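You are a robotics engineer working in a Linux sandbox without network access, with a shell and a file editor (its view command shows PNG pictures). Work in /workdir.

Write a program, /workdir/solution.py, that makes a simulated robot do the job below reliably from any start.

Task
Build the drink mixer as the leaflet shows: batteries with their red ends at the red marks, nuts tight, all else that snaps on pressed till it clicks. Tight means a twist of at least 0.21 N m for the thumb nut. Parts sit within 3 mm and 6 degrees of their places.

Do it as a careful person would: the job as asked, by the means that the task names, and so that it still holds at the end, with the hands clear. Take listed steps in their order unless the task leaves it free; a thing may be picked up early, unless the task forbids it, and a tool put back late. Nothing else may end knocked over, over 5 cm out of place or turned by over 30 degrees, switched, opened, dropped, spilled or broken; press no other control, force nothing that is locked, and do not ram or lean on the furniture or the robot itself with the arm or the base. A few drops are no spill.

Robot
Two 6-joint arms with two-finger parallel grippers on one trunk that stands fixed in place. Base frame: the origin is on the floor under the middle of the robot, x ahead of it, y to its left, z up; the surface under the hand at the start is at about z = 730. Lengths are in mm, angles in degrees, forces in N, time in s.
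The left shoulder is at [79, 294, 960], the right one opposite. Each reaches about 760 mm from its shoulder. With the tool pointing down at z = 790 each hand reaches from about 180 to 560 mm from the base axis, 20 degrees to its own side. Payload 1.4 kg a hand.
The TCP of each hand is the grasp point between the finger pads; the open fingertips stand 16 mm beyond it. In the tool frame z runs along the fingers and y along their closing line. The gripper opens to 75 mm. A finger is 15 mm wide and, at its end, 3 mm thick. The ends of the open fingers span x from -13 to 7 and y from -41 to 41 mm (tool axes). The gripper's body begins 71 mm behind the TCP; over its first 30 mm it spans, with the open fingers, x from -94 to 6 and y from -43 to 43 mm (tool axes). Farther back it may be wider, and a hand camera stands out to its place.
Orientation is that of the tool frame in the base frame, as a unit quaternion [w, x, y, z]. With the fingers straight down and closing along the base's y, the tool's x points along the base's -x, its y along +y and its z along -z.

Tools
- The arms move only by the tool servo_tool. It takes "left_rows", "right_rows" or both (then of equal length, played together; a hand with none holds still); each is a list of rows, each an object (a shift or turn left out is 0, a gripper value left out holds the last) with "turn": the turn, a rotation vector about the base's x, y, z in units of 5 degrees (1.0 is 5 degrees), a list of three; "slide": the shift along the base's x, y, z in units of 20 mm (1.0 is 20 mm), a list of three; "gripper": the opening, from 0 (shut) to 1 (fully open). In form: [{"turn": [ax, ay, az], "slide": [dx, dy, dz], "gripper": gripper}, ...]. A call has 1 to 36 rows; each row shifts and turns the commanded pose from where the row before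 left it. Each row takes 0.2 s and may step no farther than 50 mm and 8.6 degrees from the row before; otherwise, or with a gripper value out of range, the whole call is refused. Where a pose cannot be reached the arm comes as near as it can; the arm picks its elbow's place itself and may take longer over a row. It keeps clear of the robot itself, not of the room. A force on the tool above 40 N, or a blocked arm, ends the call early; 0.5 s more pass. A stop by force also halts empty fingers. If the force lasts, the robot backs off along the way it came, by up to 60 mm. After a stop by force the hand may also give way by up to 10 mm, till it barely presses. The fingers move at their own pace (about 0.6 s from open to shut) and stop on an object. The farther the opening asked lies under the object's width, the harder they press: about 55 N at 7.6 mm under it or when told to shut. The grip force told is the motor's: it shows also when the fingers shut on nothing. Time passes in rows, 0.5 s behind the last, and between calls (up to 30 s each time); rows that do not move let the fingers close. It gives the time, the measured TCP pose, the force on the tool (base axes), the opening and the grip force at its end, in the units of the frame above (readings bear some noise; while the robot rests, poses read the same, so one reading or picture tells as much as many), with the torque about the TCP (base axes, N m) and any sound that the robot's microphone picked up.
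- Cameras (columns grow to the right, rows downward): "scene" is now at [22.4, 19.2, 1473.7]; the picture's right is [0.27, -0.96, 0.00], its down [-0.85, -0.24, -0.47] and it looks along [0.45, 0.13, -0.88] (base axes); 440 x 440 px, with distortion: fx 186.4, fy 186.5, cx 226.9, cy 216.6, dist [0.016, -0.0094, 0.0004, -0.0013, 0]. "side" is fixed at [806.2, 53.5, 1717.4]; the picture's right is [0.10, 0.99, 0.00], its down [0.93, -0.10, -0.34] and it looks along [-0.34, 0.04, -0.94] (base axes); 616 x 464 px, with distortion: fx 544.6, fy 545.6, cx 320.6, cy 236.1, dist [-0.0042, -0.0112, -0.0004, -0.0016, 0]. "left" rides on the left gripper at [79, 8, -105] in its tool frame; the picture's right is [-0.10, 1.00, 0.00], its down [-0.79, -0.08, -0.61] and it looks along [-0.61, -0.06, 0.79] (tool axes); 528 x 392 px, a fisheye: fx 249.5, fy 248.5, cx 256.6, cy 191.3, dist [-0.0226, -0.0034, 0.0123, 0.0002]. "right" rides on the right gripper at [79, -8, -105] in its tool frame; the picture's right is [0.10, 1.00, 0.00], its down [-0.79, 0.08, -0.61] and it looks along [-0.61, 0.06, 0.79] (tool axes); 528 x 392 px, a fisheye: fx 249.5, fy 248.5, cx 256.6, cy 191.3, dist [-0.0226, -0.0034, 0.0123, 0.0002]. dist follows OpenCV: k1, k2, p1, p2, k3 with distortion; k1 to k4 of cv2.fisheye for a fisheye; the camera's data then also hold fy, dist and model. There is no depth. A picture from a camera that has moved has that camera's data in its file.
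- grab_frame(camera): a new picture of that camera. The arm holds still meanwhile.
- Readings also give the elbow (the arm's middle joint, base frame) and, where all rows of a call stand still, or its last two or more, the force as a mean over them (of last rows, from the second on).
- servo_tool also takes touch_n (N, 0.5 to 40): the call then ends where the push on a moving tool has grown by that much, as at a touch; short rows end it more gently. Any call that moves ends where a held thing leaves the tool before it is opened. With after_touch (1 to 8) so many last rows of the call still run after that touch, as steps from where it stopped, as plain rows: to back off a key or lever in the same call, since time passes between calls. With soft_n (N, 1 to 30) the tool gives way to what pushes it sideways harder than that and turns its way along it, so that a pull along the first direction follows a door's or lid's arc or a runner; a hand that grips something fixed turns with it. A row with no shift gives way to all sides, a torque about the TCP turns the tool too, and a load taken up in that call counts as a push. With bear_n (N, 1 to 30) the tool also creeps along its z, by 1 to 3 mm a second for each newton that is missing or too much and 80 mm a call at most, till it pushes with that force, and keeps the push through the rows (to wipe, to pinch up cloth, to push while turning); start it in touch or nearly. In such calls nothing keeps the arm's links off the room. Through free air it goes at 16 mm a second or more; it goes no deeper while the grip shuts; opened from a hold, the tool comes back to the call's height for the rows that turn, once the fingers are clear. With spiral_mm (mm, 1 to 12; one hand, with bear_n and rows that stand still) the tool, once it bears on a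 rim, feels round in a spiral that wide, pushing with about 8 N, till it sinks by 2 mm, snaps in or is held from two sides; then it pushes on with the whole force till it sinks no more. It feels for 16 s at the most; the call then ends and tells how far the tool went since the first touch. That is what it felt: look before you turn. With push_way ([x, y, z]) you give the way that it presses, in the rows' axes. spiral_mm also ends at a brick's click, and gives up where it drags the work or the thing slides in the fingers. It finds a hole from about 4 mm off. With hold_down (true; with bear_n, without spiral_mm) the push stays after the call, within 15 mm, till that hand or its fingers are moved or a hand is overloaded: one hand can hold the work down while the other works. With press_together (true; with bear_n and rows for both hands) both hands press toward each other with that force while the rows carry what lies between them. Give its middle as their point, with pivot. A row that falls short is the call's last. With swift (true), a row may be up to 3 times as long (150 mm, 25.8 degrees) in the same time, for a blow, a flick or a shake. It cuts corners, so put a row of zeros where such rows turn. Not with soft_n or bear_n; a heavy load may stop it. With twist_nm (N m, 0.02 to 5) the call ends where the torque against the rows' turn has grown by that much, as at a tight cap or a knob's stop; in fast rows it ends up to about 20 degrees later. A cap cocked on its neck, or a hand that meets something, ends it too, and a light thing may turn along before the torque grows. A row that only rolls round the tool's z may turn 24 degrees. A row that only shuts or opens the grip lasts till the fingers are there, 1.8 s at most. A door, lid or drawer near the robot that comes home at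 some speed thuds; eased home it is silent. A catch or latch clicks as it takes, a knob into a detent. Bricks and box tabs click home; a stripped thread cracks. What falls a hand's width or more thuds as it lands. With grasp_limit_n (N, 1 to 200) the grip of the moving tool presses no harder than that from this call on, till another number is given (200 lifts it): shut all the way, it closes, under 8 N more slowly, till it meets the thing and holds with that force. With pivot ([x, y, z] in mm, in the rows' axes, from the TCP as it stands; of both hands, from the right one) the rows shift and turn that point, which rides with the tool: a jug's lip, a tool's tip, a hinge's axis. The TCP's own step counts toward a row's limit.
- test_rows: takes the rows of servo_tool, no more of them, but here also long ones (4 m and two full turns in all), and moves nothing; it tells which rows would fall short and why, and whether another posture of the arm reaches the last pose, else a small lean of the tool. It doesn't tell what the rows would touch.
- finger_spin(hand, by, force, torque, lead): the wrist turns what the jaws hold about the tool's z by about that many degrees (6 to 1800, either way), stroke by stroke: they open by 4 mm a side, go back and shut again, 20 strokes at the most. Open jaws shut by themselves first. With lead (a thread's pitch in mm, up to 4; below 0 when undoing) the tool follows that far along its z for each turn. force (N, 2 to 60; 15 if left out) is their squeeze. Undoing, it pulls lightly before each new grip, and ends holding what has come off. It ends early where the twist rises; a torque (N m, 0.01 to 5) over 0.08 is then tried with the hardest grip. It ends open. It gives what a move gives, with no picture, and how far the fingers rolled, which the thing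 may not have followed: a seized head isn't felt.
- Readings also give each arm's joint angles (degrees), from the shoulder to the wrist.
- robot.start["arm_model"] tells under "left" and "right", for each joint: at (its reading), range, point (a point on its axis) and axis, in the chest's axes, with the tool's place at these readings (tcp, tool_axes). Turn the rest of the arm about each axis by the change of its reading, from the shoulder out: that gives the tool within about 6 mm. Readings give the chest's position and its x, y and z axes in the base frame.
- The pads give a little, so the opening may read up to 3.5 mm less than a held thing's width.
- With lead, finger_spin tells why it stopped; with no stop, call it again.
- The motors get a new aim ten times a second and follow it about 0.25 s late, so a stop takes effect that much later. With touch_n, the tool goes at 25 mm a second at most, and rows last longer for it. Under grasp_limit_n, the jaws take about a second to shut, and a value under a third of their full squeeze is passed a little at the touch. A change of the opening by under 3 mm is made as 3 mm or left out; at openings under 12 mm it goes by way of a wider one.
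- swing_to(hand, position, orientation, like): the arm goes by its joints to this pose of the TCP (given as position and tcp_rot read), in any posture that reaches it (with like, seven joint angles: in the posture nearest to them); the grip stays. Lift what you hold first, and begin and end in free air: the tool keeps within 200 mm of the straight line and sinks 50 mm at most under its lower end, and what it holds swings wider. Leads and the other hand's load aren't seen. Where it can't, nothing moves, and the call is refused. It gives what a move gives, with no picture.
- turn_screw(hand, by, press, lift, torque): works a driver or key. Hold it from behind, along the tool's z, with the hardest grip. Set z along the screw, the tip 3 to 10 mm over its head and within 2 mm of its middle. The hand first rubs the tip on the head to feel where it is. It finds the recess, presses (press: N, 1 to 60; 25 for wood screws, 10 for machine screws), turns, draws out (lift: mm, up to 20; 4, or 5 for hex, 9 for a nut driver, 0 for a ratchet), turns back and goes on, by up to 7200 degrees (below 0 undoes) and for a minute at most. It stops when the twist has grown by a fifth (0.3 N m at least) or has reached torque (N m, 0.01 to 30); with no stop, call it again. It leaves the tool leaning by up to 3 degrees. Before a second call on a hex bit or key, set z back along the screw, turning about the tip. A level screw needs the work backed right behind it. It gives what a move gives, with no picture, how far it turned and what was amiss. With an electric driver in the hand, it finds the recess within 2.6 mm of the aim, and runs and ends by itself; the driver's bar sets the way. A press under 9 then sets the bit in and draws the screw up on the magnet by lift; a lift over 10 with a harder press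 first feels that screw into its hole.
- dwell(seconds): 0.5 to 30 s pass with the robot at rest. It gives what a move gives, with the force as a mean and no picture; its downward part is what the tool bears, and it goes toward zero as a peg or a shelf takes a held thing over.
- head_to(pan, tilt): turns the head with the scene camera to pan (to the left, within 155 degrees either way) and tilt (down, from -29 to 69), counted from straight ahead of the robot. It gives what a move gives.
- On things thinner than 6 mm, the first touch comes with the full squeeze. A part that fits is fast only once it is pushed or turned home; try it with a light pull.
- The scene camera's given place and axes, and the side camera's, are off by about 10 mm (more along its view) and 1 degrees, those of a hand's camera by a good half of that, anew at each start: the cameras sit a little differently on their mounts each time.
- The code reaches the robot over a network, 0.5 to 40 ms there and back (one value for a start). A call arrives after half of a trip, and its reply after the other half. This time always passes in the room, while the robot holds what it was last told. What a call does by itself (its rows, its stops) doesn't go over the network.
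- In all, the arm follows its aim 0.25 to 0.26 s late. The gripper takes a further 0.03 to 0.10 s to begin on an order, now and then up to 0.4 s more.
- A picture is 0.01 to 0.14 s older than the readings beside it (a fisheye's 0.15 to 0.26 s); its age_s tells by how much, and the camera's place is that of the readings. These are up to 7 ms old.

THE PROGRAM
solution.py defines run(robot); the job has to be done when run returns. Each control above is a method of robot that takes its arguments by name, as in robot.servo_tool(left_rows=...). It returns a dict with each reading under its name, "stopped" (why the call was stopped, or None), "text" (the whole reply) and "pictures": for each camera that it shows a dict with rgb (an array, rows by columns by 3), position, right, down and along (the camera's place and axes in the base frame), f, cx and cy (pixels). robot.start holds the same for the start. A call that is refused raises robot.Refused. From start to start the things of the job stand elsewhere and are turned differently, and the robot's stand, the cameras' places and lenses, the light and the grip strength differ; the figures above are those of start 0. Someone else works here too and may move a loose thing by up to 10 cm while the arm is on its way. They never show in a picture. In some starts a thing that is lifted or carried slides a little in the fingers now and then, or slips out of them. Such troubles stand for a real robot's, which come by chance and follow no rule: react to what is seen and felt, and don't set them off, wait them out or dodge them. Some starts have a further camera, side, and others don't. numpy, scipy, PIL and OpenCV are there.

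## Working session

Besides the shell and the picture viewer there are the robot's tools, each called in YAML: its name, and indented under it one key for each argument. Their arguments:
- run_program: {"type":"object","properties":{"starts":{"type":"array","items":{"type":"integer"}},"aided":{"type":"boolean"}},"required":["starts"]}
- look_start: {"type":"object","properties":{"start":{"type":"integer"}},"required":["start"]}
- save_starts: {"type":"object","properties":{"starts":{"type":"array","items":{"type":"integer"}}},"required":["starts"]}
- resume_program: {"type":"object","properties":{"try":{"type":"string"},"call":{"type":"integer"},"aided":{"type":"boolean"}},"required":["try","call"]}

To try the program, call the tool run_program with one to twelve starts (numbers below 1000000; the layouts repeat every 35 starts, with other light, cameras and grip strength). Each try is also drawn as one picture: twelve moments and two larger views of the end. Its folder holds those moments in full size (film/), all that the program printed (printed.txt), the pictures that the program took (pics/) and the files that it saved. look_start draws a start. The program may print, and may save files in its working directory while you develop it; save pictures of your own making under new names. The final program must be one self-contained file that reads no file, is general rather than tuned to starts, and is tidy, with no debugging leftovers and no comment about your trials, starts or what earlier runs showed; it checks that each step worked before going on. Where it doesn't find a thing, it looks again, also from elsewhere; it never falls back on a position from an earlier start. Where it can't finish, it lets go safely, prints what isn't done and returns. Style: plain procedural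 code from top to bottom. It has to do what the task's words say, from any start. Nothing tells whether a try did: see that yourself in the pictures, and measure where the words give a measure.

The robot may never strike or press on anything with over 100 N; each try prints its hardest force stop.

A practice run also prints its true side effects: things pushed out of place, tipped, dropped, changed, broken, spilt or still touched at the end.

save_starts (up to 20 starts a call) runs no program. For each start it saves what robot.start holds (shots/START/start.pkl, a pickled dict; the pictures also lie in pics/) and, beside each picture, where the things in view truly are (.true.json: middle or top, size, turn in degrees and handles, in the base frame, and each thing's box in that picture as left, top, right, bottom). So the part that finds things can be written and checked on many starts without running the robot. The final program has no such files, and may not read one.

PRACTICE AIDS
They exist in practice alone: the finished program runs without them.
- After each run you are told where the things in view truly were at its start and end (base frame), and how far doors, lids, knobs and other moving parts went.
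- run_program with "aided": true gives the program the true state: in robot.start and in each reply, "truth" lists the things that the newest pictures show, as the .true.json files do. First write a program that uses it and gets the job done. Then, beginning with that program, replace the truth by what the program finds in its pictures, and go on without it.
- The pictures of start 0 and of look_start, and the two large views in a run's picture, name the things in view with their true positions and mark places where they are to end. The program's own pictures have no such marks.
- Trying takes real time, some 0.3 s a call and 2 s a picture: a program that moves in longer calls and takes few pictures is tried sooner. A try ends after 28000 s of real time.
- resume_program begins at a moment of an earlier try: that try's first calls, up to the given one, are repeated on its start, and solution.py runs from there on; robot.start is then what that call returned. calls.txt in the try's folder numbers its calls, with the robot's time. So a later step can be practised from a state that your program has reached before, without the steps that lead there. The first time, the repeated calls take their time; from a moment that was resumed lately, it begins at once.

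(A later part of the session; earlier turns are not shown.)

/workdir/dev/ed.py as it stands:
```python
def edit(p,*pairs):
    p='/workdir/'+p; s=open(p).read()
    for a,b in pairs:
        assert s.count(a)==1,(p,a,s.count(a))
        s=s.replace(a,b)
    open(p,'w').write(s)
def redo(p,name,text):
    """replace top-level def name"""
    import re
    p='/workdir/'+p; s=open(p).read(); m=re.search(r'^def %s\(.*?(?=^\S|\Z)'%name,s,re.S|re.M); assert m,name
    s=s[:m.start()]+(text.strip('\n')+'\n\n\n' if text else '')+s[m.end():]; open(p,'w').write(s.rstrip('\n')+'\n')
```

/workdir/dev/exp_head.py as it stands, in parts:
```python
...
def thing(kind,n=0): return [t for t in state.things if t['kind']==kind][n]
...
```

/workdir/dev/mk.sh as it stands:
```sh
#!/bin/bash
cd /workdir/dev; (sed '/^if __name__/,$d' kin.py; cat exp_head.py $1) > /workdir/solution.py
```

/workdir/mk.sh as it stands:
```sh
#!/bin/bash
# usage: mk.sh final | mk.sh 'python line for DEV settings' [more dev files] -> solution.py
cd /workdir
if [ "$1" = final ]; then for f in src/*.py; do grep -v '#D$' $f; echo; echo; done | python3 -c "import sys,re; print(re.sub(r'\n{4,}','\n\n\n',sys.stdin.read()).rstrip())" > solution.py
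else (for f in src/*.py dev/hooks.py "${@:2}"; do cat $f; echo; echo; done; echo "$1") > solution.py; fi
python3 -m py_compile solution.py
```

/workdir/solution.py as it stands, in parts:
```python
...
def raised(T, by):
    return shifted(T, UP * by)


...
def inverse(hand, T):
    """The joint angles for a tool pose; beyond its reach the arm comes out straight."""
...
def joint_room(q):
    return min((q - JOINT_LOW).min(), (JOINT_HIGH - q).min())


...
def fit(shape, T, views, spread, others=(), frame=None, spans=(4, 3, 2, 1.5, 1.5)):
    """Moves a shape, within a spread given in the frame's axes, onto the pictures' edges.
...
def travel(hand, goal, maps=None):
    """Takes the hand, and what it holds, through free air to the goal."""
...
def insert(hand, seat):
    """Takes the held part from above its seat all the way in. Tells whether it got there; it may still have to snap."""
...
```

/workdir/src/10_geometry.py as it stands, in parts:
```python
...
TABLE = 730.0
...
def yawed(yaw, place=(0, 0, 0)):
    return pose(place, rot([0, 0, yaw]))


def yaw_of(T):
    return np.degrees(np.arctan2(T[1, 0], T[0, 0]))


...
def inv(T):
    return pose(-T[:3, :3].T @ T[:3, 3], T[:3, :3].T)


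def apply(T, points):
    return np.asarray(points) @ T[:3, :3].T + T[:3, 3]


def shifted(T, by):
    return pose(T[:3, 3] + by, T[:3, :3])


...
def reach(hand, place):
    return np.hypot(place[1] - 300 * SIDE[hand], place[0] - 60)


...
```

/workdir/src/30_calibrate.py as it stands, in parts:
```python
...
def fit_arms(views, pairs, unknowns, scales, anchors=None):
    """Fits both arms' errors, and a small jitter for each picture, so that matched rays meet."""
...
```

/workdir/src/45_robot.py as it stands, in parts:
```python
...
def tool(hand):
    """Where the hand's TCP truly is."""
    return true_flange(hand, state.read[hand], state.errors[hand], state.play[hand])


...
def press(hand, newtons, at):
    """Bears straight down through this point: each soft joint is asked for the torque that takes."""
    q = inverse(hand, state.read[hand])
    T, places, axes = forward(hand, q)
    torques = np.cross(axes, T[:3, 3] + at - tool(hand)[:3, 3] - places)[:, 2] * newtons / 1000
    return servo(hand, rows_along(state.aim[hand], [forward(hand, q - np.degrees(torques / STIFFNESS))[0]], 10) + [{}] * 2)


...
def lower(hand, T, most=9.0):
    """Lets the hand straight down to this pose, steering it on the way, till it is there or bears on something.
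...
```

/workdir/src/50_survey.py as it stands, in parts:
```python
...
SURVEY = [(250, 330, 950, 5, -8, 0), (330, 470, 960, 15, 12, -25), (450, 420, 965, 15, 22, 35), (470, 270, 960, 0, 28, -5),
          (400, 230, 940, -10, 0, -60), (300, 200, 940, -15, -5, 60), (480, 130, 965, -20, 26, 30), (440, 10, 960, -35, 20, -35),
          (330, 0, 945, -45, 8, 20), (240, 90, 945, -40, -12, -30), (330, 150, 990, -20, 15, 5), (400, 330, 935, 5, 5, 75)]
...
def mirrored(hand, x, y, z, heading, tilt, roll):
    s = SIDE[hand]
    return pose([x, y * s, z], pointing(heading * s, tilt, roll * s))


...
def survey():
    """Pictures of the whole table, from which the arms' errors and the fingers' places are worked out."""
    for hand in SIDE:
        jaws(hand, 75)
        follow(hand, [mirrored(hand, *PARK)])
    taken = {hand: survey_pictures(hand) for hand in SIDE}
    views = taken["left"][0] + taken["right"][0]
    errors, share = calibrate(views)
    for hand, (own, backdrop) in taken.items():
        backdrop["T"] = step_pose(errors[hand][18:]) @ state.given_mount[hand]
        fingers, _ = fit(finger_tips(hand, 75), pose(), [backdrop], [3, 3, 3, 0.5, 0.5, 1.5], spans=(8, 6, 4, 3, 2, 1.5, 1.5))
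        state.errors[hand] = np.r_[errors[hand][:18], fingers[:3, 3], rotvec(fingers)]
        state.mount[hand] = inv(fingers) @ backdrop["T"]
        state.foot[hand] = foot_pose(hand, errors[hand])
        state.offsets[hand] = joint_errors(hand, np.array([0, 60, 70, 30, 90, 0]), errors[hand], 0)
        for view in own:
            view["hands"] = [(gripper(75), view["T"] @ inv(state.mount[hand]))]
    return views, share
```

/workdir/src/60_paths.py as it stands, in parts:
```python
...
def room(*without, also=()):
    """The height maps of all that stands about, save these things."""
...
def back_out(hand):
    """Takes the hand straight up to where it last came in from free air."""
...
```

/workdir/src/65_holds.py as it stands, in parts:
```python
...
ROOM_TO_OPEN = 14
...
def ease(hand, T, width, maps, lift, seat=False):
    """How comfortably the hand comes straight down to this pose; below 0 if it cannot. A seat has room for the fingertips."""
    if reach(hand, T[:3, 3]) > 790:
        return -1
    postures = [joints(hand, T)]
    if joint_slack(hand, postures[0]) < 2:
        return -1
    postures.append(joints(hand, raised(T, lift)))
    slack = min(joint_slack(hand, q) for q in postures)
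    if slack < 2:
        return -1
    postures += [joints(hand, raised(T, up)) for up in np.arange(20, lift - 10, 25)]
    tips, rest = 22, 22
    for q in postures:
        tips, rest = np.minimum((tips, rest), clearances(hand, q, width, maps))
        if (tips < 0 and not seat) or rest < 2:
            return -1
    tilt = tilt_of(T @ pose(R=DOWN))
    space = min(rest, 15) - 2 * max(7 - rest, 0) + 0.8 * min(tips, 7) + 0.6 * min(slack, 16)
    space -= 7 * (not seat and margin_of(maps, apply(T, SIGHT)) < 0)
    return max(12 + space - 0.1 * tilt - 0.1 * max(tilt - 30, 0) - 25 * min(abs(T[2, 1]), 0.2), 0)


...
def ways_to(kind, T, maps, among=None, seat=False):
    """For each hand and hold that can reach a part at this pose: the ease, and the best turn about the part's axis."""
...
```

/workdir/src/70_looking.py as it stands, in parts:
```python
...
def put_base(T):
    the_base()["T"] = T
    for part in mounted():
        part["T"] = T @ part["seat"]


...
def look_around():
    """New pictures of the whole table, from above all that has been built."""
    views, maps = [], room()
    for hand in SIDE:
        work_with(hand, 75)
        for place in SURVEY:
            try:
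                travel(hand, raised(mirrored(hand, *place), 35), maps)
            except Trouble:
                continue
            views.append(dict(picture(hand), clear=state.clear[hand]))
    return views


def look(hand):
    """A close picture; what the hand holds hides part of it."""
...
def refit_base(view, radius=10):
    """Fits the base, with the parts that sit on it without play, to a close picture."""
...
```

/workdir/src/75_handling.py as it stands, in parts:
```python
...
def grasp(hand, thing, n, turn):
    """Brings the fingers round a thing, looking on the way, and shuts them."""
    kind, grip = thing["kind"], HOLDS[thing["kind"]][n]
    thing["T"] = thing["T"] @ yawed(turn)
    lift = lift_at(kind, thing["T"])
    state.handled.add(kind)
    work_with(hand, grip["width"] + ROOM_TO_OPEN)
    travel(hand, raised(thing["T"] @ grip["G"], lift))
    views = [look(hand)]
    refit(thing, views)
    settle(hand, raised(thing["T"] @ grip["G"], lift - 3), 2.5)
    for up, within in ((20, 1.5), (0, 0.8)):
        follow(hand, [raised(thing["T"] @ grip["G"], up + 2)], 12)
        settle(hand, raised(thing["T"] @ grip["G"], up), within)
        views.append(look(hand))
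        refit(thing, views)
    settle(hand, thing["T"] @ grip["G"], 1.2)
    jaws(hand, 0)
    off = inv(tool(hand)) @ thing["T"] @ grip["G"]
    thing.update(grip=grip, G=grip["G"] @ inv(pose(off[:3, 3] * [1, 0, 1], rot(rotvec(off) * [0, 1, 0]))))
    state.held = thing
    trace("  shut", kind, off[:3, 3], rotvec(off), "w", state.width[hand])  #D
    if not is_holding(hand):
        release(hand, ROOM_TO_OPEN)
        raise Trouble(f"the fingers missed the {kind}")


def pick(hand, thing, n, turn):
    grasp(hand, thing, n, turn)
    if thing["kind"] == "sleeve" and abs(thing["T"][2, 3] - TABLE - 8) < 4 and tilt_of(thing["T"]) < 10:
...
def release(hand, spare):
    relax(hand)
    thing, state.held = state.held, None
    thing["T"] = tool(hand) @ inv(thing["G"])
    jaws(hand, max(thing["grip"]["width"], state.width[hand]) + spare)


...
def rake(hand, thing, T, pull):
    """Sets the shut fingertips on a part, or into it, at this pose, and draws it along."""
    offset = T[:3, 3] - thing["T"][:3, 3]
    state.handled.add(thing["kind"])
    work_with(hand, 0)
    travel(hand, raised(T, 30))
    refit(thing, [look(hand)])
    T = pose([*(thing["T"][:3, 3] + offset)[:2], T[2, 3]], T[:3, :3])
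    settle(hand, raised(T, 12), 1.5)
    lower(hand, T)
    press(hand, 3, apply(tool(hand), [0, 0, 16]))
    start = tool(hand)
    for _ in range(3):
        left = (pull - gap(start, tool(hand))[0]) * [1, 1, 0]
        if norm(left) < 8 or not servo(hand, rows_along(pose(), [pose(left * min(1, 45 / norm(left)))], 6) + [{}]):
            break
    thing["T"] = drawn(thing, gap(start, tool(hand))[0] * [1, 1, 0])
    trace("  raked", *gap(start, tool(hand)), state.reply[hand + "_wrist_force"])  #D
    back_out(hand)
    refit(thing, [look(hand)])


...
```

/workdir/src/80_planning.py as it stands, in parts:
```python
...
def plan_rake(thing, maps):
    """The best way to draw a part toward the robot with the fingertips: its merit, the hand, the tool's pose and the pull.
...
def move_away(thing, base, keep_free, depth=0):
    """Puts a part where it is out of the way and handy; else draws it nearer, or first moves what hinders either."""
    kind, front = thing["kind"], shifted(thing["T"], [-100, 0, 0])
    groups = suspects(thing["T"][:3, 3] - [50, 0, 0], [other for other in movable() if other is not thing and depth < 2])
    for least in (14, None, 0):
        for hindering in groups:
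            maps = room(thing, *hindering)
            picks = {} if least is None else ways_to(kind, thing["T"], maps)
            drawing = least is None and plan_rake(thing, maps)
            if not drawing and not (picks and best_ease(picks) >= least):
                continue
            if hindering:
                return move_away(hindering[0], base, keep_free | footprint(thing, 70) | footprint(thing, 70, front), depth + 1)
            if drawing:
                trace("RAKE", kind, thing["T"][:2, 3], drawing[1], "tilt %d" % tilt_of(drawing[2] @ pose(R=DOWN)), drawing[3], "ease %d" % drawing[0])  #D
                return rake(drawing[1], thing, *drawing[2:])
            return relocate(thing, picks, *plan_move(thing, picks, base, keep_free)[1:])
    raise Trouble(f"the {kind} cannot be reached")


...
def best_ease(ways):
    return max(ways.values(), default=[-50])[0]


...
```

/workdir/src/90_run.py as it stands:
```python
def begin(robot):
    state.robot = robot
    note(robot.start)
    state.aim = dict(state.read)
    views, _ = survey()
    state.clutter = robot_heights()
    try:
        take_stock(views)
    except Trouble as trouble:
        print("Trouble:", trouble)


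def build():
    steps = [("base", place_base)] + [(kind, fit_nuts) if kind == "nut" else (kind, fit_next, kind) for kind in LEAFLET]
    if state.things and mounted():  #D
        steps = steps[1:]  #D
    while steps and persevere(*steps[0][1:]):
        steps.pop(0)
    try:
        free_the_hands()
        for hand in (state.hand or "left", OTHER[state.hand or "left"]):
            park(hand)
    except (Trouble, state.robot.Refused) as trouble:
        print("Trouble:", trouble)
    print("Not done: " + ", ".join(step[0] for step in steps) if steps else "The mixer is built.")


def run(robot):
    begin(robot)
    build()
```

```bash
cd /workdir && cat src/60_paths.py dev/hooks.py; grep -n "share" src/30_calibrate.py
```

```text
# ---------------------------------------------------------------- keeping clear
# The room is a map of heights. Each margin has its own copy, widened and raised by that much.

CELL, MAP_CORNER, MAP_SIZE = 2.0, np.array([-40.0, -800.0]), (520, 800)
MARGINS = (0, 2, 4, 7, 10, 15, 22)
TIP = surface(finger(1, 0)[:1], 4)
FINGER = surface(finger(1, 0)[1:], 7)
FINGER = FINGER[FINGER[:, 2] < -6]
HAND_BODY = np.vstack([surface(PALM[:1] + CAMERA, 8), surface(PALM[1:], 12)])
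MOTOR = surface(WRIST_MOTOR, 9)
SIGHT = np.linspace([79, 0, -105], [12, 0, -8], 40)
BALL = surface([drum(-20, 20, 36)], 22)
LOADS = {kind: surface(shape, 7) for kind, shape in SHAPES.items()}


def cells(points):
    index = ((points[..., :2] - MAP_CORNER) / CELL).astype(int)
    return index[..., 0].clip(0, MAP_SIZE[0] - 1), index[..., 1].clip(0, MAP_SIZE[1] - 1)


def disc(radius):
    steps = np.arange(-int(radius), int(radius) + 1)
    return (np.hypot(steps[:, None], steps) <= radius + 0.01).astype(np.uint8)


def robot_heights():
    """The robot's own beam and shoulders; the arms keep off them by their readings, so these errors are added."""
    x, y = MAP_CORNER[:, None, None] + CELL * np.indices(MAP_SIZE)
    reads = [(hand, pose([260, side, 780], pointing(0, 0))) for hand in SIDE for side in (0, 250 * SIDE[hand])]
    off = np.max([apply(true_flange(hand, T, state.errors[hand], 0), [0, 0, -80]) - apply(T, [0, 0, -80]) for hand, T in reads], 0)
    beam = (860 + off[2]) * ((x < 164 + off[0]) & (np.abs(y) < 430))
    return np.maximum(beam, 1030 * (np.hypot(x - 60, np.abs(y) - 300) < 55)).astype(np.float32)


def map_clutter(views):
    """The heights of all that is not a known thing, and where the table top is bare.
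    Space is free where pictures look through it at the table or at a known thing, or where only known things hide it."""
    x, y = (corner + 2 * CELL * (np.arange(size // 2) + 0.5) for corner, size in zip(MAP_CORNER, MAP_SIZE))
    sights = []
    for view in views:
        wood = cv2.erode(is_wood(view).astype(np.uint8), np.ones((2, 2)))
        sight = np.where(np.isfinite(view["depth"]), view["depth"] + 4, np.where(wood, 1e4, -1))
        sights.append(sight.astype(np.float32) * view["field"] * view["clear"])
    heights = np.full((len(x), len(y)), TABLE + 280, np.float32)
    for z in TABLE + np.array([160, 130, 100, 80, 60, 45, 32, 22, 14, 7, 0]):
        sight, away = np.swapaxes([laid_out(view, sight, x, y, z) for view, sight in zip(views, sights)], 0, 1)
        heights[((sight > away).sum(0) >= 2) | ((sight > 0).sum(0) >= 3 + 1.5 * (sight < 0).sum(0))] = z
    heights = cv2.resize(ndimage.median_filter(heights, 3), MAP_SIZE[::-1], interpolation=cv2.INTER_NEAREST)
    for thing in state.things:
        heights[footprint(thing, 2)] = TABLE
    bare = cv2.morphologyEx((heights == TABLE).astype(np.uint8), cv2.MORPH_OPEN, disc(4))
    edge = ndimage.median_filter(bare.argmax(0), 151).clip(None, 170)
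    heights[np.arange(MAP_SIZE[0])[:, None] < edge + 3] = TABLE
    heights[(heights < TABLE + 25) & (cv2.dilate(robot_heights(), disc(12)) > 0)] = TABLE
    return np.maximum(heights, robot_heights()), (bare > 0) & (np.arange(MAP_SIZE[0])[:, None] > edge)


def footprint(thing, margin, T=None):
    covered = np.zeros(MAP_SIZE, np.uint8)
    i, j = cells(apply(thing["T"] if T is None else T, LOADS[thing["kind"]]))
    cv2.fillConvexPoly(covered, cv2.convexHull(np.c_[j, i]), 1)
    return cv2.dilate(covered, disc(margin / CELL)) > 0


def all_but(*without):
    return [thing for thing in state.things if not any(thing is other for other in without)]


def grounded(kind, T):
    """This pose, raised if the part would reach into the table."""
    return raised(T, max(0, TABLE + 0.3 - apply(T, LOADS[kind])[:, 2].min()) if kind != "base" else 0)


def room(*without, also=()):
    """The height maps of all that stands about, save these things."""
    heights = state.clutter.copy()
    for thing in [*all_but(*without), *also]:
        points = apply(thing["T"], SKINS[thing["kind"]])
        np.maximum.at(heights, cells(points), points[:, 2].astype(np.float32))
    return np.array([cv2.dilate(heights, disc(margin / CELL)) + 0.7 * margin for margin in MARGINS])


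def joints(hand, T):
    """The true joint angles for a true pose."""
    return inverse(hand, inv(state.foot[hand]) @ T)


def joint_slack(hand, q):
    """How many degrees the joints have left; the elbow is kept from going straight."""
    return min(joint_room(q - state.offsets[hand]), q[2] - state.offsets[hand][2] - 27)


def arm(hand, q):
    """The tool's pose and points along the middle of the arm, from the elbow to the fingers."""
    T, places, axes = forward(hand, q)
    hand_points = apply(T, [(-44, 0, -120), (-60, 0, -75), (-10, 30, -75), (-10, -30, -75), (-10, 0, -20), (80, 0, -105)])
    spine = np.vstack([np.linspace(places[2], places[3], 6), places[4], apply(T, [-44, 0, -205]), places[4] + 60 * SIDE[hand] * axes[4], hand_points])
    return state.foot[hand] @ T, apply(state.foot[hand], spine)


def margin_of(maps, points):
    i, j = cells(points)
    passed = (points[:, 2] > maps[:, i, j]).all(1)
    return MARGINS[passed.sum() - 1] if passed[0] else -1


def clearances(hand, q, width, maps):
    """How far the fingertips, and how far the rest of the arm, keep from the room."""
    T, spine = arm(hand, q)
    tips, fingers = (apply(T, np.vstack([half + [0, width / 2, 0], half * [1, -1, 1] - [0, width / 2, 0]])) for half in (TIP, FINGER))
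    outward, up = unit(spine[8] - spine[6]), unit(spine[5] - spine[6])
    motor = apply(pose(spine[6], np.c_[up, np.cross(outward, up), outward]), MOTOR)
    rest = np.vstack([fingers, apply(T, HAND_BODY), motor, (spine[3:8, None] + BALL).reshape(-1, 3)])
    return margin_of(maps, tips) if tips[:, 2].min() > TABLE else -1, min(margin_of(maps, rest), 2 * (rest[:, 2].min() - TABLE))


def clearance(hand, q, width, maps, load, other):
    """How far the arm, and the points of its load, keep from the room and from the other arm's spine."""
    T, spine = arm(hand, q)
    ends = apply(T, np.vstack([[0, 0, 16]] + ([] if load is None else [load])))
    return min(*clearances(hand, q, width, maps), margin_of(maps, ends), ends[:, 2].min() - TABLE, norm(spine[:, None] - other).min() - 95)


def spine_of(hand):
    return arm(hand, joints(hand, tool(hand)))[1]


def swing(hand, first, last):
    """Joint angles on the straight way between two postures, about 15 mm of the hand's travel apart."""
    return np.linspace(first, last, math.ceil(norm((last - first) * [9, 8, 7, 4, 3, 2]) / 15) + 2)


def route(hand, goal, maps, width, load):
    """Postures that lead to the goal well clear of everything, or None."""
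    start, other = tool(hand), spine_of(OTHER[hand])
    ends = [joints(hand, start), joints(hand, goal)]
    limits = JOINT_LOW + state.offsets[hand] + [3, 3, 10, 3, 3, 3], JOINT_HIGH + state.offsets[hand] - 3
    tight = [(T[:3, 3], clearance(hand, q, width, maps, load, other)) for T, q in zip((start, goal), ends)]
    homes = [pose([x, y * SIDE[hand], z], pointing(0, tilt)) for x, y, z, tilt in
             ((300, 300, 1010, 0), (380, 150, 1050, 25), (420, 300, 1080, 35), (380, 450, 1040, 20))]
    for T in (start, goal):
        back = -rot([0, 0, bearing(hand, T[:3, 3])])[:, 0]
        steps = [UP * up + back * inward for up, inward in ((50, 0), (110, 0), (110, 70), (190, 30), (190, 130), (20, 90), (280, 110))]
        homes += [shifted(T, step) for step in steps + [-70 * T[:3, 2]]]
    stops = ends + [joints(hand, T).clip(*limits) for T in homes]
    lengths = np.array([[len(swing(hand, a, b)) + 3.0 for b in stops] for a in stops])
    for margin in (22, 15, 10, 4):
        costs, checked = lengths.copy(), set()
        while True:
            total, before = sparse.csgraph.dijkstra(costs, indices=1, return_predecessors=True)
            if total[0] > 1e5:
                break
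            chain = [0]
            while chain[-1] != 1:
                chain.append(before[chain[-1]])
            for a, b in zip(chain, chain[1:]):
                if (a, b) not in checked and not all(
                        clearance(hand, q, width, maps, load, other) >=
                        min([margin] + [max(0, norm(arm(hand, q)[0][:3, 3] - at) - 25) / 4 + least - 3 for at, least in tight])
                        for q in swing(hand, stops[a], stops[b])):
                    costs[a, b] = costs[b, a] = 1e6
                    break
                checked.add((a, b))
            else:
                return [stops[k] for k in chain]
    return None


def back_out(hand):
    """Takes the hand straight up to where it last came in from free air."""
    relax(hand)
    rise = state.way_out[hand] - tool(hand)[2, 3]
    if rise > 6:
        follow(hand, [raised(tool(hand), rise)], 10)
    state.way_out[hand] = 0


def withdraw(hand, maps):
    """Feels a short way out of a tight spot, upward or back along the fingers, whichever leaves more room."""
    T = tool(hand)
    ways = [[shifted(T, way * length) for length in (10, 25, 40, 60)] for way in (UP, unit(UP - T[:3, 2]), -T[:3, 2])]
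    best = max(ways, key=lambda way: sum(sum(clearances(hand, joints(hand, step), state.width[hand], maps)) for step in way))
    follow(hand, best, 10, touch_n=8)


def travel(hand, goal, maps=None):
    """Takes the hand, and what it holds, through free air to the goal."""
    back_out(hand)
    held = state.held if hand == state.hand else None
    load = held and apply(inv(held["G"]), LOADS[held["kind"]])
    maps = room(held) if maps is None else maps
    for _ in range(4):
        stops = route(hand, goal, maps, state.width[hand], load)
        if stops is None:
            withdraw(hand, maps)
            continue
        rows, last = [], state.read[hand]
        for first, then in zip(stops, stops[1:]):
            path = [as_read(hand, arm(hand, q)[0]) for q in swing(hand, first, then)[::-2][::-1]]
            rows += rows_along(last, path, 40) + [{}]
            last = path[-1]
        servo(hand, rows)
        state.aim[hand] = state.read[hand]
        if state.reply["stopped"]:
            raise Trouble("stopped on the way")
        if norm(gap(tool(hand), goal)[0]) < 15:
            state.way_out[hand] = goal[2, 3]
            return
    raise Trouble("no clear way")


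def park(hand):
    if norm(gap(tool(hand), mirrored(hand, *PARK))[0]) > 30:
        travel(hand, mirrored(hand, *PARK))


def work_with(hand, width):
    """Parks the other hand and sets this one's empty fingers, where they have room, to a width."""
    park(OTHER[hand])
    back_out(hand)
    state.hand, maps, q = hand, room(), joints(hand, tool(hand))
    if min(min(clearances(hand, q, passed, maps)) for passed in np.linspace(state.width[hand], width, 6)) < 4:
        park(hand)
    jaws(hand, width)
import pickle, os, time, glob, traceback
np.set_printoptions(precision=1,suppress=True,linewidth=220)
DEV=SimpleNamespace(out=None,log=None,shots=[],resume={},stop=None,probe=(),t0=time.time(),troubles=0,most=3)
class Stop(BaseException): pass
class Rec:
    def __init__(s,robot,n=0): s.r=robot; s.start=robot.start; s.Refused=robot.Refused; s.n=n
    def __getattr__(s,n):
        def f(**k):
            r=getattr(s.r,n)(**k); s.n+=1
            x=' | '.join(l for l in r['text'].split('\n') if l.startswith(('heard','stopped')) or 'out of reach' in l)
            if x: trace('   !',x[:170])
            if n=='servo_tool':
                if DEV.log is None: DEV.log=open('servo.txt','w',buffering=1)
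                for h in SIDE:
                    rows=k.get(h+'_rows')
                    if rows: print(s.n,h[0],len(rows),20*np.sum([x.get('slide',[0,0,0]) for x in rows],0),5*np.sum([x.get('turn',[0,0,0]) for x in rows],0),'->',np.array(r[h+'_position']),np.array(r[h+'_joint angles']),np.array(r[h+'_wrist_force']),r[h+'_gripper_width'],'%.1f'%r['t'],file=DEV.log)
            if r.get('truth'): DEV.truth=r['truth']
            return r
        return f
def trace(*a):
    if DEV.out is None: DEV.out=open('trace.txt','w',buffering=1)
    print(getattr(state.robot,'n',0),*a,file=DEV.out)
def part_at(hand,seat):
    T=inv(the_base()['T'])@tool(hand)@inv(state.held['G']); s,t=gap(seat,T)
    return '%s %s F%s'%(s,t,np.array(state.reply[hand+'_wrist_force']))
def slim(v): return {k:x for k,x in v.items() if k not in('colour','field','depth',*PAINTS)}
def flush_shots():
    for s in DEV.shots:
        os.makedirs('looks',exist_ok=True); pickle.dump((s[0],s[1],[dict(t) for t in state.things]),open('looks/%04d.pkl'%s[0],'wb'))
    DEV.shots=[]
_look=look
def look(hand):
    flush_shots(); v=_look(hand); DEV.shots.append((state.robot.n,slim(v))); return v
_take_stock=take_stock
def take_stock(views):
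    flush_shots(); os.makedirs('ck',exist_ok=True); pickle.dump([slim(v) for v in views],open('ck/views%04d.pkl'%state.robot.n,'wb')); _take_stock(views)
def checkpoint_now():
    flush_shots(); d={k:v for k,v in vars(state).items() if k!='robot'}; d['reply']=dict(d['reply'],pictures={})
    os.makedirs('ck',exist_ok=True); pickle.dump(d,open('ck/%04d.pkl'%state.robot.n,'wb')); trace('CK %ds cpu %ds'%(time.time()-DEV.t0,time.process_time()))
    if DEV.stop and DEV.stop(): raise Stop
def trace_trouble(t):
    flush_shots(); trace('TROUBLE',t,'@',*[f.name for f in traceback.extract_tb(t.__traceback__)[1:]]); DEV.troubles+=1
    if DEV.troubles>DEV.most: raise Stop
def rel_truth(*names):
    r=state.robot.grab_frame(camera='side' if 'side' in state.robot.start['pictures'] else 'scene'); tr=r.get('truth')
    if not tr: return
    tr=tr['things'] if isinstance(tr,dict) else tr
    b=[t for t in tr if t['name']=='mixer base'][0]; B=yawed(b['yaw'],[*b['centre'][:2],730])
    trace('  truth',[(t['name'],apply(inv(B),t['centre']).round(1).tolist(),t['tilt']) for t in tr if any(n in t['name'] for n in names) and norm(np.array(t['centre'][:2])-b['centre'][:2])<135])
def resume(robot,fn):
    vars(state).update(pickle.load(open(fn,'rb'))); state.robot=Rec(robot,int(os.path.basename(fn)[:4])); note(robot.start); state.aim=dict(state.read)
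def run(robot):
    try:
        if DEV.resume: resume(robot,DEV.resume)
        else: begin(Rec(robot))
        build()
    except Stop: print('stopped for a look')
    finally: flush_shots(); trace('END %ds cpu %ds'%(time.time()-DEV.t0,time.process_time()))
136:    """Sets each picture's true pose. Gives the arms' errors and the share of matches that fit."""
138:    unknowns, share = fit_arms(views, pairs, np.zeros(48 + 6 * len(views)), (20, 10, 5, 2, 1, 0.5, 0.4, 0.4))
141:        unknowns, share = fit_arms(views, pairs, unknowns, (0.4, 0.4, 0.4), [level @ view["T"] for view in views])
142:    return {"left": unknowns[:24], "right": unknowns[24:48]}, share
```

```bash
cd /workdir && cp -r src /tmp/src_before37 && sed -n 120,144p src/30_calibrate.py && python3 - <<'E'
exec(open('dev/ed.py').read())
edit('src/65_holds.py',("    if reach(hand, T[:3, 3]) > 790:\n","    if reach(hand, T[:3, 3]) > 790 or (not seat and abs(T[2, 1]) > 0.3):\n"))
edit('src/75_handling.py',("    lower(hand, T)\n    press(hand, 3, apply(tool(hand), [0, 0, 16]))","    lower(hand, T, most=18)\n    press(hand, 4, apply(tool(hand), [0, 0, 16]))"),
("    release(hand, ROOM_TO_OPEN)\n    back_out(hand)\n    refit_base(look(hand), 20)",
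 "    release(hand, ROOM_TO_OPEN)\n    box = apply(tool(hand), base[\"grip\"][\"pinch\"])\n    flat = yawed(yaw_of(base[\"T\"]), [0, 0, TABLE])\n    put_base(shifted(flat, (box - apply(flat @ inv(base[\"T\"]), box)) * [1, 1, 0]))\n    back_out(hand)\n    refit_base(look(hand), 20)"))
edit('src/80_planning.py',("""    for least in (14, None, 0):
        for hindering in groups:
            maps = room(thing, *hindering)
            picks = {} if least is None else ways_to(kind, thing["T"], maps)
            drawing = least is None and plan_rake(thing, maps)
            if not drawing and not (picks and best_ease(picks) >= least):
                continue
""","""    for raking, least in ((False, 14), (True, 55), (False, 6), (True, 0), (False, 0)):
        for hindering in groups:
            maps = room(thing, *hindering)
            picks = {} if raking else ways_to(kind, thing["T"], maps)
            drawing = raking and plan_rake(thing, maps)
            if (drawing[0] if drawing else best_ease(picks)) < least:
                continue
"""))
E
grep -n "def pointing" -A8 src/10_geometry.py; grep -n "def yaw_of" -A4 src/10_geometry.py; grep -n "def yawed" -A4 src/10_geometry.py; grep -n "RAKE" runs/036*/trace.txt
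```

```text
    agreement = np.array(agreement).reshape(len(heights), -1)
    tiles = np.arange(agreement.shape[1])
    peak = agreement.argmax(0).clip(1, len(heights) - 2)
    below, at, above = (agreement[peak + k, tiles] for k in (-1, 0, 1))
    sharp = np.maximum(2 * at - below - above, 1e-6) * (agreement.argmax(0) == peak)
    seen = heights[peak] + (heights[1] - heights[0]) * (above - below) / (2 * sharp + 1e-6) * (sharp > 0)
    xs, ys = np.meshgrid(x.reshape(6, -1).mean(1), y.reshape(10, -1).mean(1), indexing="ij")
    A = np.c_[np.ones(xs.size), xs.ravel() - 400, ys.ravel()]
    plane = np.zeros(3)
    for scale in (10, 5, 2, 1, 0.7, 0.7):
        weight = np.sqrt(sharp / (1 + ((A @ plane - seen) / scale) ** 2))
        plane = np.linalg.lstsq(A * weight[:, None], seen * weight, rcond=None)[0]
    return pose([400, 0, TABLE], rot(np.degrees([-plane[2], plane[1], 0]))) @ pose([-400, 0, -TABLE - plane[0]])


def calibrate(views):
    """Sets each picture's true pose. Gives the arms' errors and the share of matches that fit."""
    pairs = matched_rays(views)
    unknowns, share = fit_arms(views, pairs, np.zeros(48 + 6 * len(views)), (20, 10, 5, 2, 1, 0.5, 0.4, 0.4))
    for span in (15, 6):
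        level = levelling(views, span)
        unknowns, share = fit_arms(views, pairs, unknowns, (0.4, 0.4, 0.4), [level @ view["T"] for view in views])
    return {"left": unknowns[:24], "right": unknowns[24:48]}, share


83:def pointing(heading, tilt, roll=0):
84-    """Tool axes: fingers down, tilted up toward the heading, then rolled about themselves."""
85-    return rot([0, 0, heading]) @ rot([0, -tilt, 0]) @ rot([0, 0, roll]) @ DOWN
86-
87-
88-def bearing(hand, place):
89-    """The heading from a hand's shoulder to a place."""
90-    return np.degrees(np.arctan2(place[1] - 300 * SIDE[hand], place[0] - 60))
91-
49:def yaw_of(T):
50-    return np.degrees(np.arctan2(T[1, 0], T[0, 0]))
51-
52-
53-def tilt_of(T):
45:def yawed(yaw, place=(0, 0, 0)):
46-    return pose(place, rot([0, 0, yaw]))
47-
48-
49-def yaw_of(T):
runs/036_start105/trace.txt:85:303 RAKE bridge [740.6 -93.8] right tilt 52 [-58.4  13.6   0. ] ease 63
runs/036_start105/trace.txt:90:328 RAKE bridge [691.1 -83.7] right tilt 35 [-67.8  59.1   0. ] ease 66
runs/036_start109/trace.txt:64:224 RAKE cap [ 764.3 -280.2] right tilt 52 [-79.2  42.8   0. ] ease 70
runs/036_start109/trace.txt:84:301 RAKE cap [ 762.1 -279.9] right tilt 52 [-52.8  28.5   0. ] ease 67
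runs/036_start109/trace.txt:89:321 RAKE dish [767.4 328.6] left tilt 52 [-18.7  29.6   0. ] ease 38
runs/036_start118/trace.txt:64:229 RAKE battery [778.  263.1] left tilt 58 [-39.9   2.    0. ] ease 36
runs/036_start118/trace.txt:69:247 RAKE battery [737.5 266.1] left tilt 52 [-33.6  21.7   0. ] ease 46
runs/036_start118/trace.txt:89:319 RAKE ring [714.2  22.8] left tilt 52 [-54.2  71.8   0. ] ease 75
runs/036_start121/trace.txt:64:236 RAKE dish [791.7 185.3] left tilt 52 [-34.6   5.4   0. ] ease 27
runs/036_start132/trace.txt:54:194 RAKE cap [770.9 122.9] left tilt 68 [-64.8  62.5   0. ] ease 72
```

```bash
cd /workdir && grep -n "def fit_arms" -A42 src/30_calibrate.py | tail -22; grep -n "survey()\|calibrate(" -r src dev/*.py | head -20
```

```text
81-        miss = (line * across).sum(1) / size
82-        weight = 1 / (1 + (miss / scale) ** 2) / (3 * scale) ** 2
83-        pull = (miss / size)[:, None] / 250 ** 2
84-        shift = across - pull * (np.cross(a, np.cross(line, a)) + np.cross(b, np.cross(line, b)))
85-        turn_a = np.cross(a, np.cross(b, line)) + pull * (a * line).sum(1)[:, None] * np.cross(a, line)
86-        turn_b = np.cross(b, np.cross(line, a)) + pull * (b * line).sum(1)[:, None] * np.cross(b, line)
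87-        slopes = np.c_[-shift, np.radians(turn_a), shift, np.radians(turn_b)]
88-        J = sparse.csr_matrix(((slopes / size[:, None]).ravel(), (np.repeat(np.arange(len(a)), 12), columns.ravel())),
89-                              (len(a), 6 * count))
90-        H, g = (J.T @ sparse.diags(weight) @ J).toarray(), J.T @ (weight * miss)
91-        if anchors is not None:
92-            mean = np.tile(np.diag([0, 0, 10, 100, 100, 0]), count) / count
93-            H += mean.T @ mean
94-            g += mean.T @ mean @ np.ravel([gap(A, T) for A, T in zip(anchors, poses)])
95-        unknowns = unknowns - np.linalg.solve(chain.T @ H @ chain + np.diag(spread ** -2.0), chain.T @ g + unknowns / spread ** 2)
96-    return unknowns, np.mean(np.abs(miss) < 0.5)
97-
98-
99-def plane_pixels(view, x, y, z):
100-    """Where a picture shows each point of a level grid, worked out on a grid four times coarser."""
101-    xs, ys = x.reshape(-1, 4).mean(1), y.reshape(-1, 4).mean(1)
102-    points = np.stack(np.broadcast_arrays(xs[:, None], ys, z), -1)
src/90_run.py:5:    views, _ = survey()
src/30_calibrate.py:135:def calibrate(views):
src/50_survey.py:34:def survey():
src/50_survey.py:41:    errors, share = calibrate(views)
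dev/e4.py:3:    views,share=survey()
dev/t8.py:7:E,share=calibrate(W[:24]); print(share,np.r_[E['left'],E['right']].reshape(-1,6))
```

```bash
cd /workdir && python3 - <<'E'
exec(open('dev/ed.py').read())
edit('src/30_calibrate.py',("    return unknowns, np.mean(np.abs(miss) < 0.5)\n","    return unknowns\n"),
("Gives the arms' errors and the share of matches that fit.","Gives the arms' errors."),
("    unknowns, share = fit_arms(views, pairs, np","    unknowns = fit_arms(views, pairs, np"),
("        unknowns, share = fit_arms(views, pairs, unknowns","        unknowns = fit_arms(views, pairs, unknowns"),
('unknowns[24:48]}, share','unknowns[24:48]}'))
edit('src/50_survey.py',("errors, share = calibrate","errors = calibrate"),("    return views, share\n","    return views\n"))
edit('src/90_run.py',("views, _ = survey()","views = survey()"))
edit('src/70_looking.py',("""        for place in SURVEY:
            try:
                travel(hand, raised(mirrored(hand, *place), 35), maps)""","""        for x, y, z, heading, tilt, roll in SURVEY:
            try:
                travel(hand, mirrored(hand, x, y, z + 35, heading, tilt + 6, roll), maps)"""))
E
grep -n "def fit_arms" -A4 src/30_calibrate.py; cat dev/lib.py | head -40; ./mk.sh "DEV.most=7" && python3 - <<'E'
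import sys; sys.path.insert(0,'/workdir')
from solution import *
for dt in (0,6,10):
  print(dt,[int(joint_room(inverse('left',mirrored('left',x,y,z+35,h,t+dt,r)))) for x,y,z,h,t,r in SURVEY])
E
```

```text
60:def fit_arms(views, pairs, unknowns, scales, anchors=None):
61-    """Fits both arms' errors, and a small jitter for each picture, so that matched rays meet."""
62-    count = len(views)
63-    i, j = pairs[:, :2].astype(int).T
64-    spread = np.r_[ERROR_SPREAD, ERROR_SPREAD, np.tile(JITTER, count)]
import os; os.environ['OMP_NUM_THREADS']='1'; os.environ['OPENBLAS_NUM_THREADS']='1'
import glob, pickle, time, json, sys
for _f in sorted(glob.glob('/workdir/src/*.py')): exec(compile(open(_f).read(),_f,'exec'))
np.set_printoptions(precision=2,suppress=True,linewidth=170)
def save(fn,rgb): cv2.imwrite('/workdir/v/'+fn,np.ascontiguousarray(np.clip(rgb,0,255).astype(np.uint8)[:,:,::-1]))
def grid(ims,n):
    ims=list(ims)
    while len(ims)%n: ims.append(np.zeros_like(ims[0]))
    return np.vstack([np.hstack(ims[i:i+n]) for i in range(0,len(ims),n)])
def q2R(q): return Rotation.from_quat([q[1],q[2],q[3],q[0]]).as_matrix()
def cam_pose(c):
    U,_,V=np.linalg.svd(np.array([c['right'],c['down'],c['along']]).T); return pose(c['position'],U@V)
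def raw_views(fn):
    L=pickle.load(open(fn,'rb')); out=[]; last=None
    for n,k,r in L:
        if 'left_position' in r: last=r
        if n=='grab_frame' and k['camera'] in SIDE:
            h=k['camera']; c=r['pictures'][h]
            out.append(dict(hand=h,rgb=c['rgb'],focal=np.array([c['f'],c['fy']]),centre=np.array([c['cx'],c['cy']]),dist=c['dist'],T=cam_pose(c),tcp=pose(last[h+'_position'],q2R(last[h+'_tcp_rot'])),width=last[h+'_gripper_width'],last=last))
    for h in SIDE:
        vs=[v for v in out if v['hand']==h]
        if not vs: continue
        M=[inv(v['tcp'])@v['T'] for v in vs]; m=M[0]@step_pose(np.mean([np.r_[(inv(M[0])@x)[:3,3],rotvec(inv(M[0])@x)] for x in M],0))
        for v in vs: v['mount']=m; v['read']=v['T']@inv(m)
    return out
0 [5, 19, 27, 36, 9, 9, 30, 15, 10, 0, 16, 18]
6 [9, 26, 37, 46, 16, 14, 40, 28, 20, 5, 23, 25]
10 [12, 30, 43, 52, 22, 18, 47, 35, 26, 9, 27, 30]
```

```bash
cd /workdir && ./mk.sh "DEV.most=9"
```

```text
(no output)
```

run_program:
  starts: [140,143,144,146,149,152,153,156,159,161,162,167]

```text
start 140: the simulator could not run this start; take another

start 143: the simulator could not run this start; take another

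start 144: the simulator could not run this start; take another

start 146: the simulator could not run this start; take another

start 149: the program ran to its end; ended at 2660 s after 1639 calls; force stops 1, the hardest at 40 N; side effects: none; picture: runs/037_start149/film.png
truly, at the start (base frame, mm): mixer base middle [480.0, -105.0, 815.0], turned -82.0 degrees; drip dish middle [547.0, 230.0, 736.0], turned -89.0 degrees; steel beaker middle [689.0, 214.0, 775.0], turned 160.0 degrees; motor bridge middle [241.0, -262.0, 736.0], turned -3.0 degrees; post sleeve middle [425.0, -397.0, 795.0], turned -90.0 degrees; buffer ring middle [310.0, -68.0, 734.0], turned 99.0 degrees; post sleeve middle [475.0, -397.0, 795.0], turned -90.0 degrees; buffer ring middle [708.0, -340.0, 734.0], turned 150.0 degrees; whisk middle [628.0, -387.0, 786.0], turned 36.0 degrees; mixer battery middle [429.0, 36.0, 737.0], turned -151.0 degrees; mixer battery middle [262.0, -10.0, 737.0], turned 127.0 degrees; mixer battery middle [348.0, 119.0, 737.0], turned 83.0 degrees; mixer battery middle [575.0, 91.0, 737.0], turned -9.0 degrees; thumb nut middle [348.0, -356.0, 737.0], turned -34.0 degrees; thumb nut middle [511.0, -279.0, 737.0], turned -5.0 degrees; battery cover middle [314.0, 226.0, 740.0], turned 87.0 degrees
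truly, at the end (base frame, mm): mixer base middle [480.0, -105.0, 815.0], turned -82.0 degrees; drip dish middle [487.0, -156.0, 760.0], turned 176.0 degrees; steel beaker middle [486.0, -158.0, 804.0], turned 167.0 degrees; motor bridge middle [487.0, -154.0, 874.0], turned -82.0 degrees; post sleeve middle [495.0, -208.0, 811.0], turned -8.0 degrees; buffer ring middle [495.0, -207.0, 884.0], turned -12.0 degrees; post sleeve middle [480.0, -101.0, 811.0], turned -52.0 degrees; buffer ring middle [480.0, -101.0, 884.0], turned 175.0 degrees; whisk middle [487.0, -154.0, 836.0], turned 60.0 degrees; mixer battery middle [509.0, -14.0, 761.0], turned -81.0 degrees; mixer battery middle [426.0, -26.0, 761.0], turned -81.0 degrees; mixer battery middle [454.0, -22.0, 761.0], turned -82.0 degrees; mixer battery middle [481.0, -18.0, 761.0], turned -82.0 degrees; thumb nut middle [495.0, -208.0, 896.0], turned 75.0 degrees; thumb nut middle [479.0, -101.0, 896.0], turned -126.0 degrees; battery cover middle [468.0, -20.0, 778.0], turned 98.0 degrees
Trouble: the battery is not where it was
Trouble: the battery is not where it was
Trouble: the battery is not where it was
The mixer is built.

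start 152: the simulator could not run this start; take another

start 153: the simulator could not run this start; take another

start 156: the simulator could not run this start; take another

start 159: the simulator could not run this start; take another

start 161: the simulator could not run this start; take another

start 162: the simulator could not run this start; take another

start 167: the simulator could not run this start; take another
```

```bash
cd /workdir; ls -la runs | tail -16; df -h /workdir /tmp | cat; du -sh runs; free -m; ls runs/037_start149; for d in runs/037*; do echo $d $(ls $d | wc -l); done
```

```text
drwxr-xr-x   6 agent agent 4096 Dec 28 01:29 036_start124
drwxr-xr-x   6 agent agent 4096 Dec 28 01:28 036_start126
drwxr-xr-x   6 agent agent 4096 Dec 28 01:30 036_start132
drwxr-xr-x   6 agent agent 4096 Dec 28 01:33 036_start133
drwxr-xr-x   5 agent agent 4096 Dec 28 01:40 037_start140
drwxr-xr-x   5 agent agent 4096 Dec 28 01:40 037_start143
drwxr-xr-x   5 agent agent 4096 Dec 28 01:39 037_start144
drwxr-xr-x   5 agent agent 4096 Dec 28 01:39 037_start146
drwxr-xr-x   6 agent agent 4096 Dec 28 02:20 037_start149
drwxr-xr-x   5 agent agent 4096 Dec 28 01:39 037_start152
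drwxr-xr-x   5 agent agent 4096 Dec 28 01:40 037_start153
drwxr-xr-x   5 agent agent 4096 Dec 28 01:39 037_start156
drwxr-xr-x   5 agent agent 4096 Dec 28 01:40 037_start159
drwxr-xr-x   5 agent agent 4096 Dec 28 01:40 037_start161
drwxr-xr-x   5 agent agent 4096 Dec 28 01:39 037_start162
drwxr-xr-x   5 agent agent 4096 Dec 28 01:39 037_start167
Filesystem      Size  Used Avail Use% Mounted on
/dev/vda        252G   11G   72G  13% /
/dev/vda        252G   11G   72G  13% /
8.1G	runs
               total        used        free      shared  buff/cache   available
Mem:            3984         358        3015          13         846        3626
Swap:              0           0           0
calls.txt
ck
film
film.png
looks
pics
printed.txt
servo.txt
solution.py
trace.txt
runs/037_start140 6
runs/037_start143 6
runs/037_start144 6
runs/037_start146 6
runs/037_start149 10
runs/037_start152 6
runs/037_start153 6
runs/037_start156 6
runs/037_start159 6
runs/037_start161 6
runs/037_start162 6
runs/037_start167 6
```

```bash
cd /workdir && for s in 140 143 144 146 152 153 156 159 161 162 167; do d=runs/037_start$s; echo "== $s: $(ls $d | tr '\n' ' ') $(ls $d/pics 2>/dev/null | wc -l)"; tail -n 2 $d/trace.txt | cut -c1-150; tail -n 1 $d/servo.txt | cut -c1-60; done; ls -la --time-style=full-iso runs/037_start140 runs/037_start144; dmesg 2>/dev/null | tail -5
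```

```text
== 140: ck pics printed.txt servo.txt solution.py trace.txt  56
54 found ring 0.71@497,251,728 0.64@394,458,728 0.30@502,-566,731
54 CK 789s cpu 74s
54 r 8 [-172.3  -98.5   43.5] [-1.6  5.3 49.7] -> [ 232.6 -4
== 143: ck pics printed.txt servo.txt solution.py trace.txt  56
54 found knob 0.49@289,70,729 0.12@364,-515,730
54 found ring 0.61@341,-102,729 0.54@233,-144,729 0.36@198,524,730
54 r 8 [-170.9 -100.3   41.9] [-1.9  5.4 49.8] -> [ 232.7 -4
== 144: ck pics printed.txt servo.txt solution.py trace.txt  56
54 found ring 0.74@410,-274,730 0.73@410,-22,729 0.10@588,-454,730
54 CK 315s cpu 50s
54 r 8 [-167.8 -102.2   42.9] [-1.9  5.4 49.9] -> [ 236.1 -4
== 146: ck pics printed.txt servo.txt solution.py trace.txt  56
54 found ring 0.64@429,-26,730 0.63@413,-121,729 0.37@251,473,731
54 CK 794s cpu 80s
54 r 8 [-170.1 -100.6   41.7] [-1.5  5.7 50.2] -> [ 233.  -4
== 152: ck pics printed.txt servo.txt solution.py trace.txt  56
54 found ring 0.72@375,-175,729 0.71@335,159,730 0.11@439,-433,730
54 CK 303s cpu 51s
54 r 8 [-170.  -100.8   41.4] [-1.9  5.4 49.9] -> [ 234.8 -4
== 153: ck pics printed.txt servo.txt solution.py trace.txt  56
54 found ring 0.76@355,-12,730 0.67@715,23,729 0.18@286,619,731
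54 CK 794s cpu 75s
54 r 8 [-170.1  -97.7   41.7] [-1.5  5.3 49.9] -> [ 235.9 -4
== 156: ck pics printed.txt servo.txt solution.py trace.txt  56
54 found ring 0.66@472,-169,730 0.56@541,-357,731 0.32@303,524,730
54 CK 304s cpu 48s
54 r 8 [-172.1  -98.6   43.7] [-2.   5.3 50. ] -> [ 232.  -4
== 159: ck pics printed.txt servo.txt solution.py trace.txt  56
54 found ring 0.76@381,24,730 0.72@385,227,730 0.29@420,-593,730
54 CK 777s cpu 81s
54 r 8 [-170.6 -100.9   42.5] [-1.4  5.3 49.7] -> [ 232.2 -4
== 161: ck pics printed.txt servo.txt solution.py trace.txt  56
54 found ring 0.66@286,150,730 0.63@430,-188,729 0.11@444,-441,730
54 CK 793s cpu 75s
54 r 8 [-169.3  -99.3   42.8] [-1.7  5.4 50. ] -> [ 236.6 -4
== 162: ck pics printed.txt servo.txt solution.py trace.txt  56
54 found ring 0.70@287,-17,730 0.61@609,-129,729 0.11@526,-419,731
54 CK 315s cpu 50s
54 r 8 [-168.3  -96.2   43.5] [-1.6  5.4 50.3] -> [ 234.5 -4
== 167: ck pics printed.txt servo.txt solution.py trace.txt  56
54 found ring 0.77@389,166,729 0.68@454,16,730 0.06@819,-134,729
54 CK 282s cpu 47s
54 r 8 [-169.4 -102.    42.5] [-1.9  5.3 50.2] -> [ 235.8 -4
runs/037_start140:
total 136
drwxr-xr-x   5 agent agent   4096 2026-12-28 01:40:06.714759878 +0000 .
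drwxr-xr-x 109 agent agent   4096 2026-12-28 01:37:29.958766918 +0000 ..
drwxr-xr-x   2 agent agent   4096 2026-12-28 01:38:07.850765216 +0000 .link
drwxr-xr-x   2 agent agent   4096 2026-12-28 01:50:40.982731394 +0000 ck
drwxr-xr-x   2 agent agent   4096 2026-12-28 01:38:07.223447647 +0000 pics
-rw-r--r--   1 agent agent      0 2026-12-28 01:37:30.185666753 +0000 printed.txt
-rw-r--r--   1 agent agent   4176 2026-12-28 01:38:07.850765216 +0000 servo.txt
-rw-r--r--   1 agent agent 105745 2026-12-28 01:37:29.356766068 +0000 solution.py
-rw-r--r--   1 agent agent    810 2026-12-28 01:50:40.987085421 +0000 trace.txt

runs/037_start144:
total 136
drwxr-xr-x   5 agent agent   4096 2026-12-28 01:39:29.650761543 +0000 .
drwxr-xr-x 109 agent agent   4096 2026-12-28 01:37:29.958766918 +0000 ..
drwxr-xr-x   2 agent agent   4096 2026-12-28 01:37:40.662223580 +0000 .link
drwxr-xr-x   2 agent agent   4096 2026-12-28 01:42:17.562754002 +0000 ck
drwxr-xr-x   2 agent agent   4096 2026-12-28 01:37:40.130439234 +0000 pics
-rw-r--r--   1 agent agent      0 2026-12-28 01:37:00.849935436 +0000 printed.txt
-rw-r--r--   1 agent agent   4142 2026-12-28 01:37:40.662766437 +0000 servo.txt
-rw-r--r--   1 agent agent 105745 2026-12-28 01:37:00.507481208 +0000 solution.py
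-rw-r--r--   1 agent agent    813 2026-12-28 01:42:17.570754002 +0000 trace.txt
```

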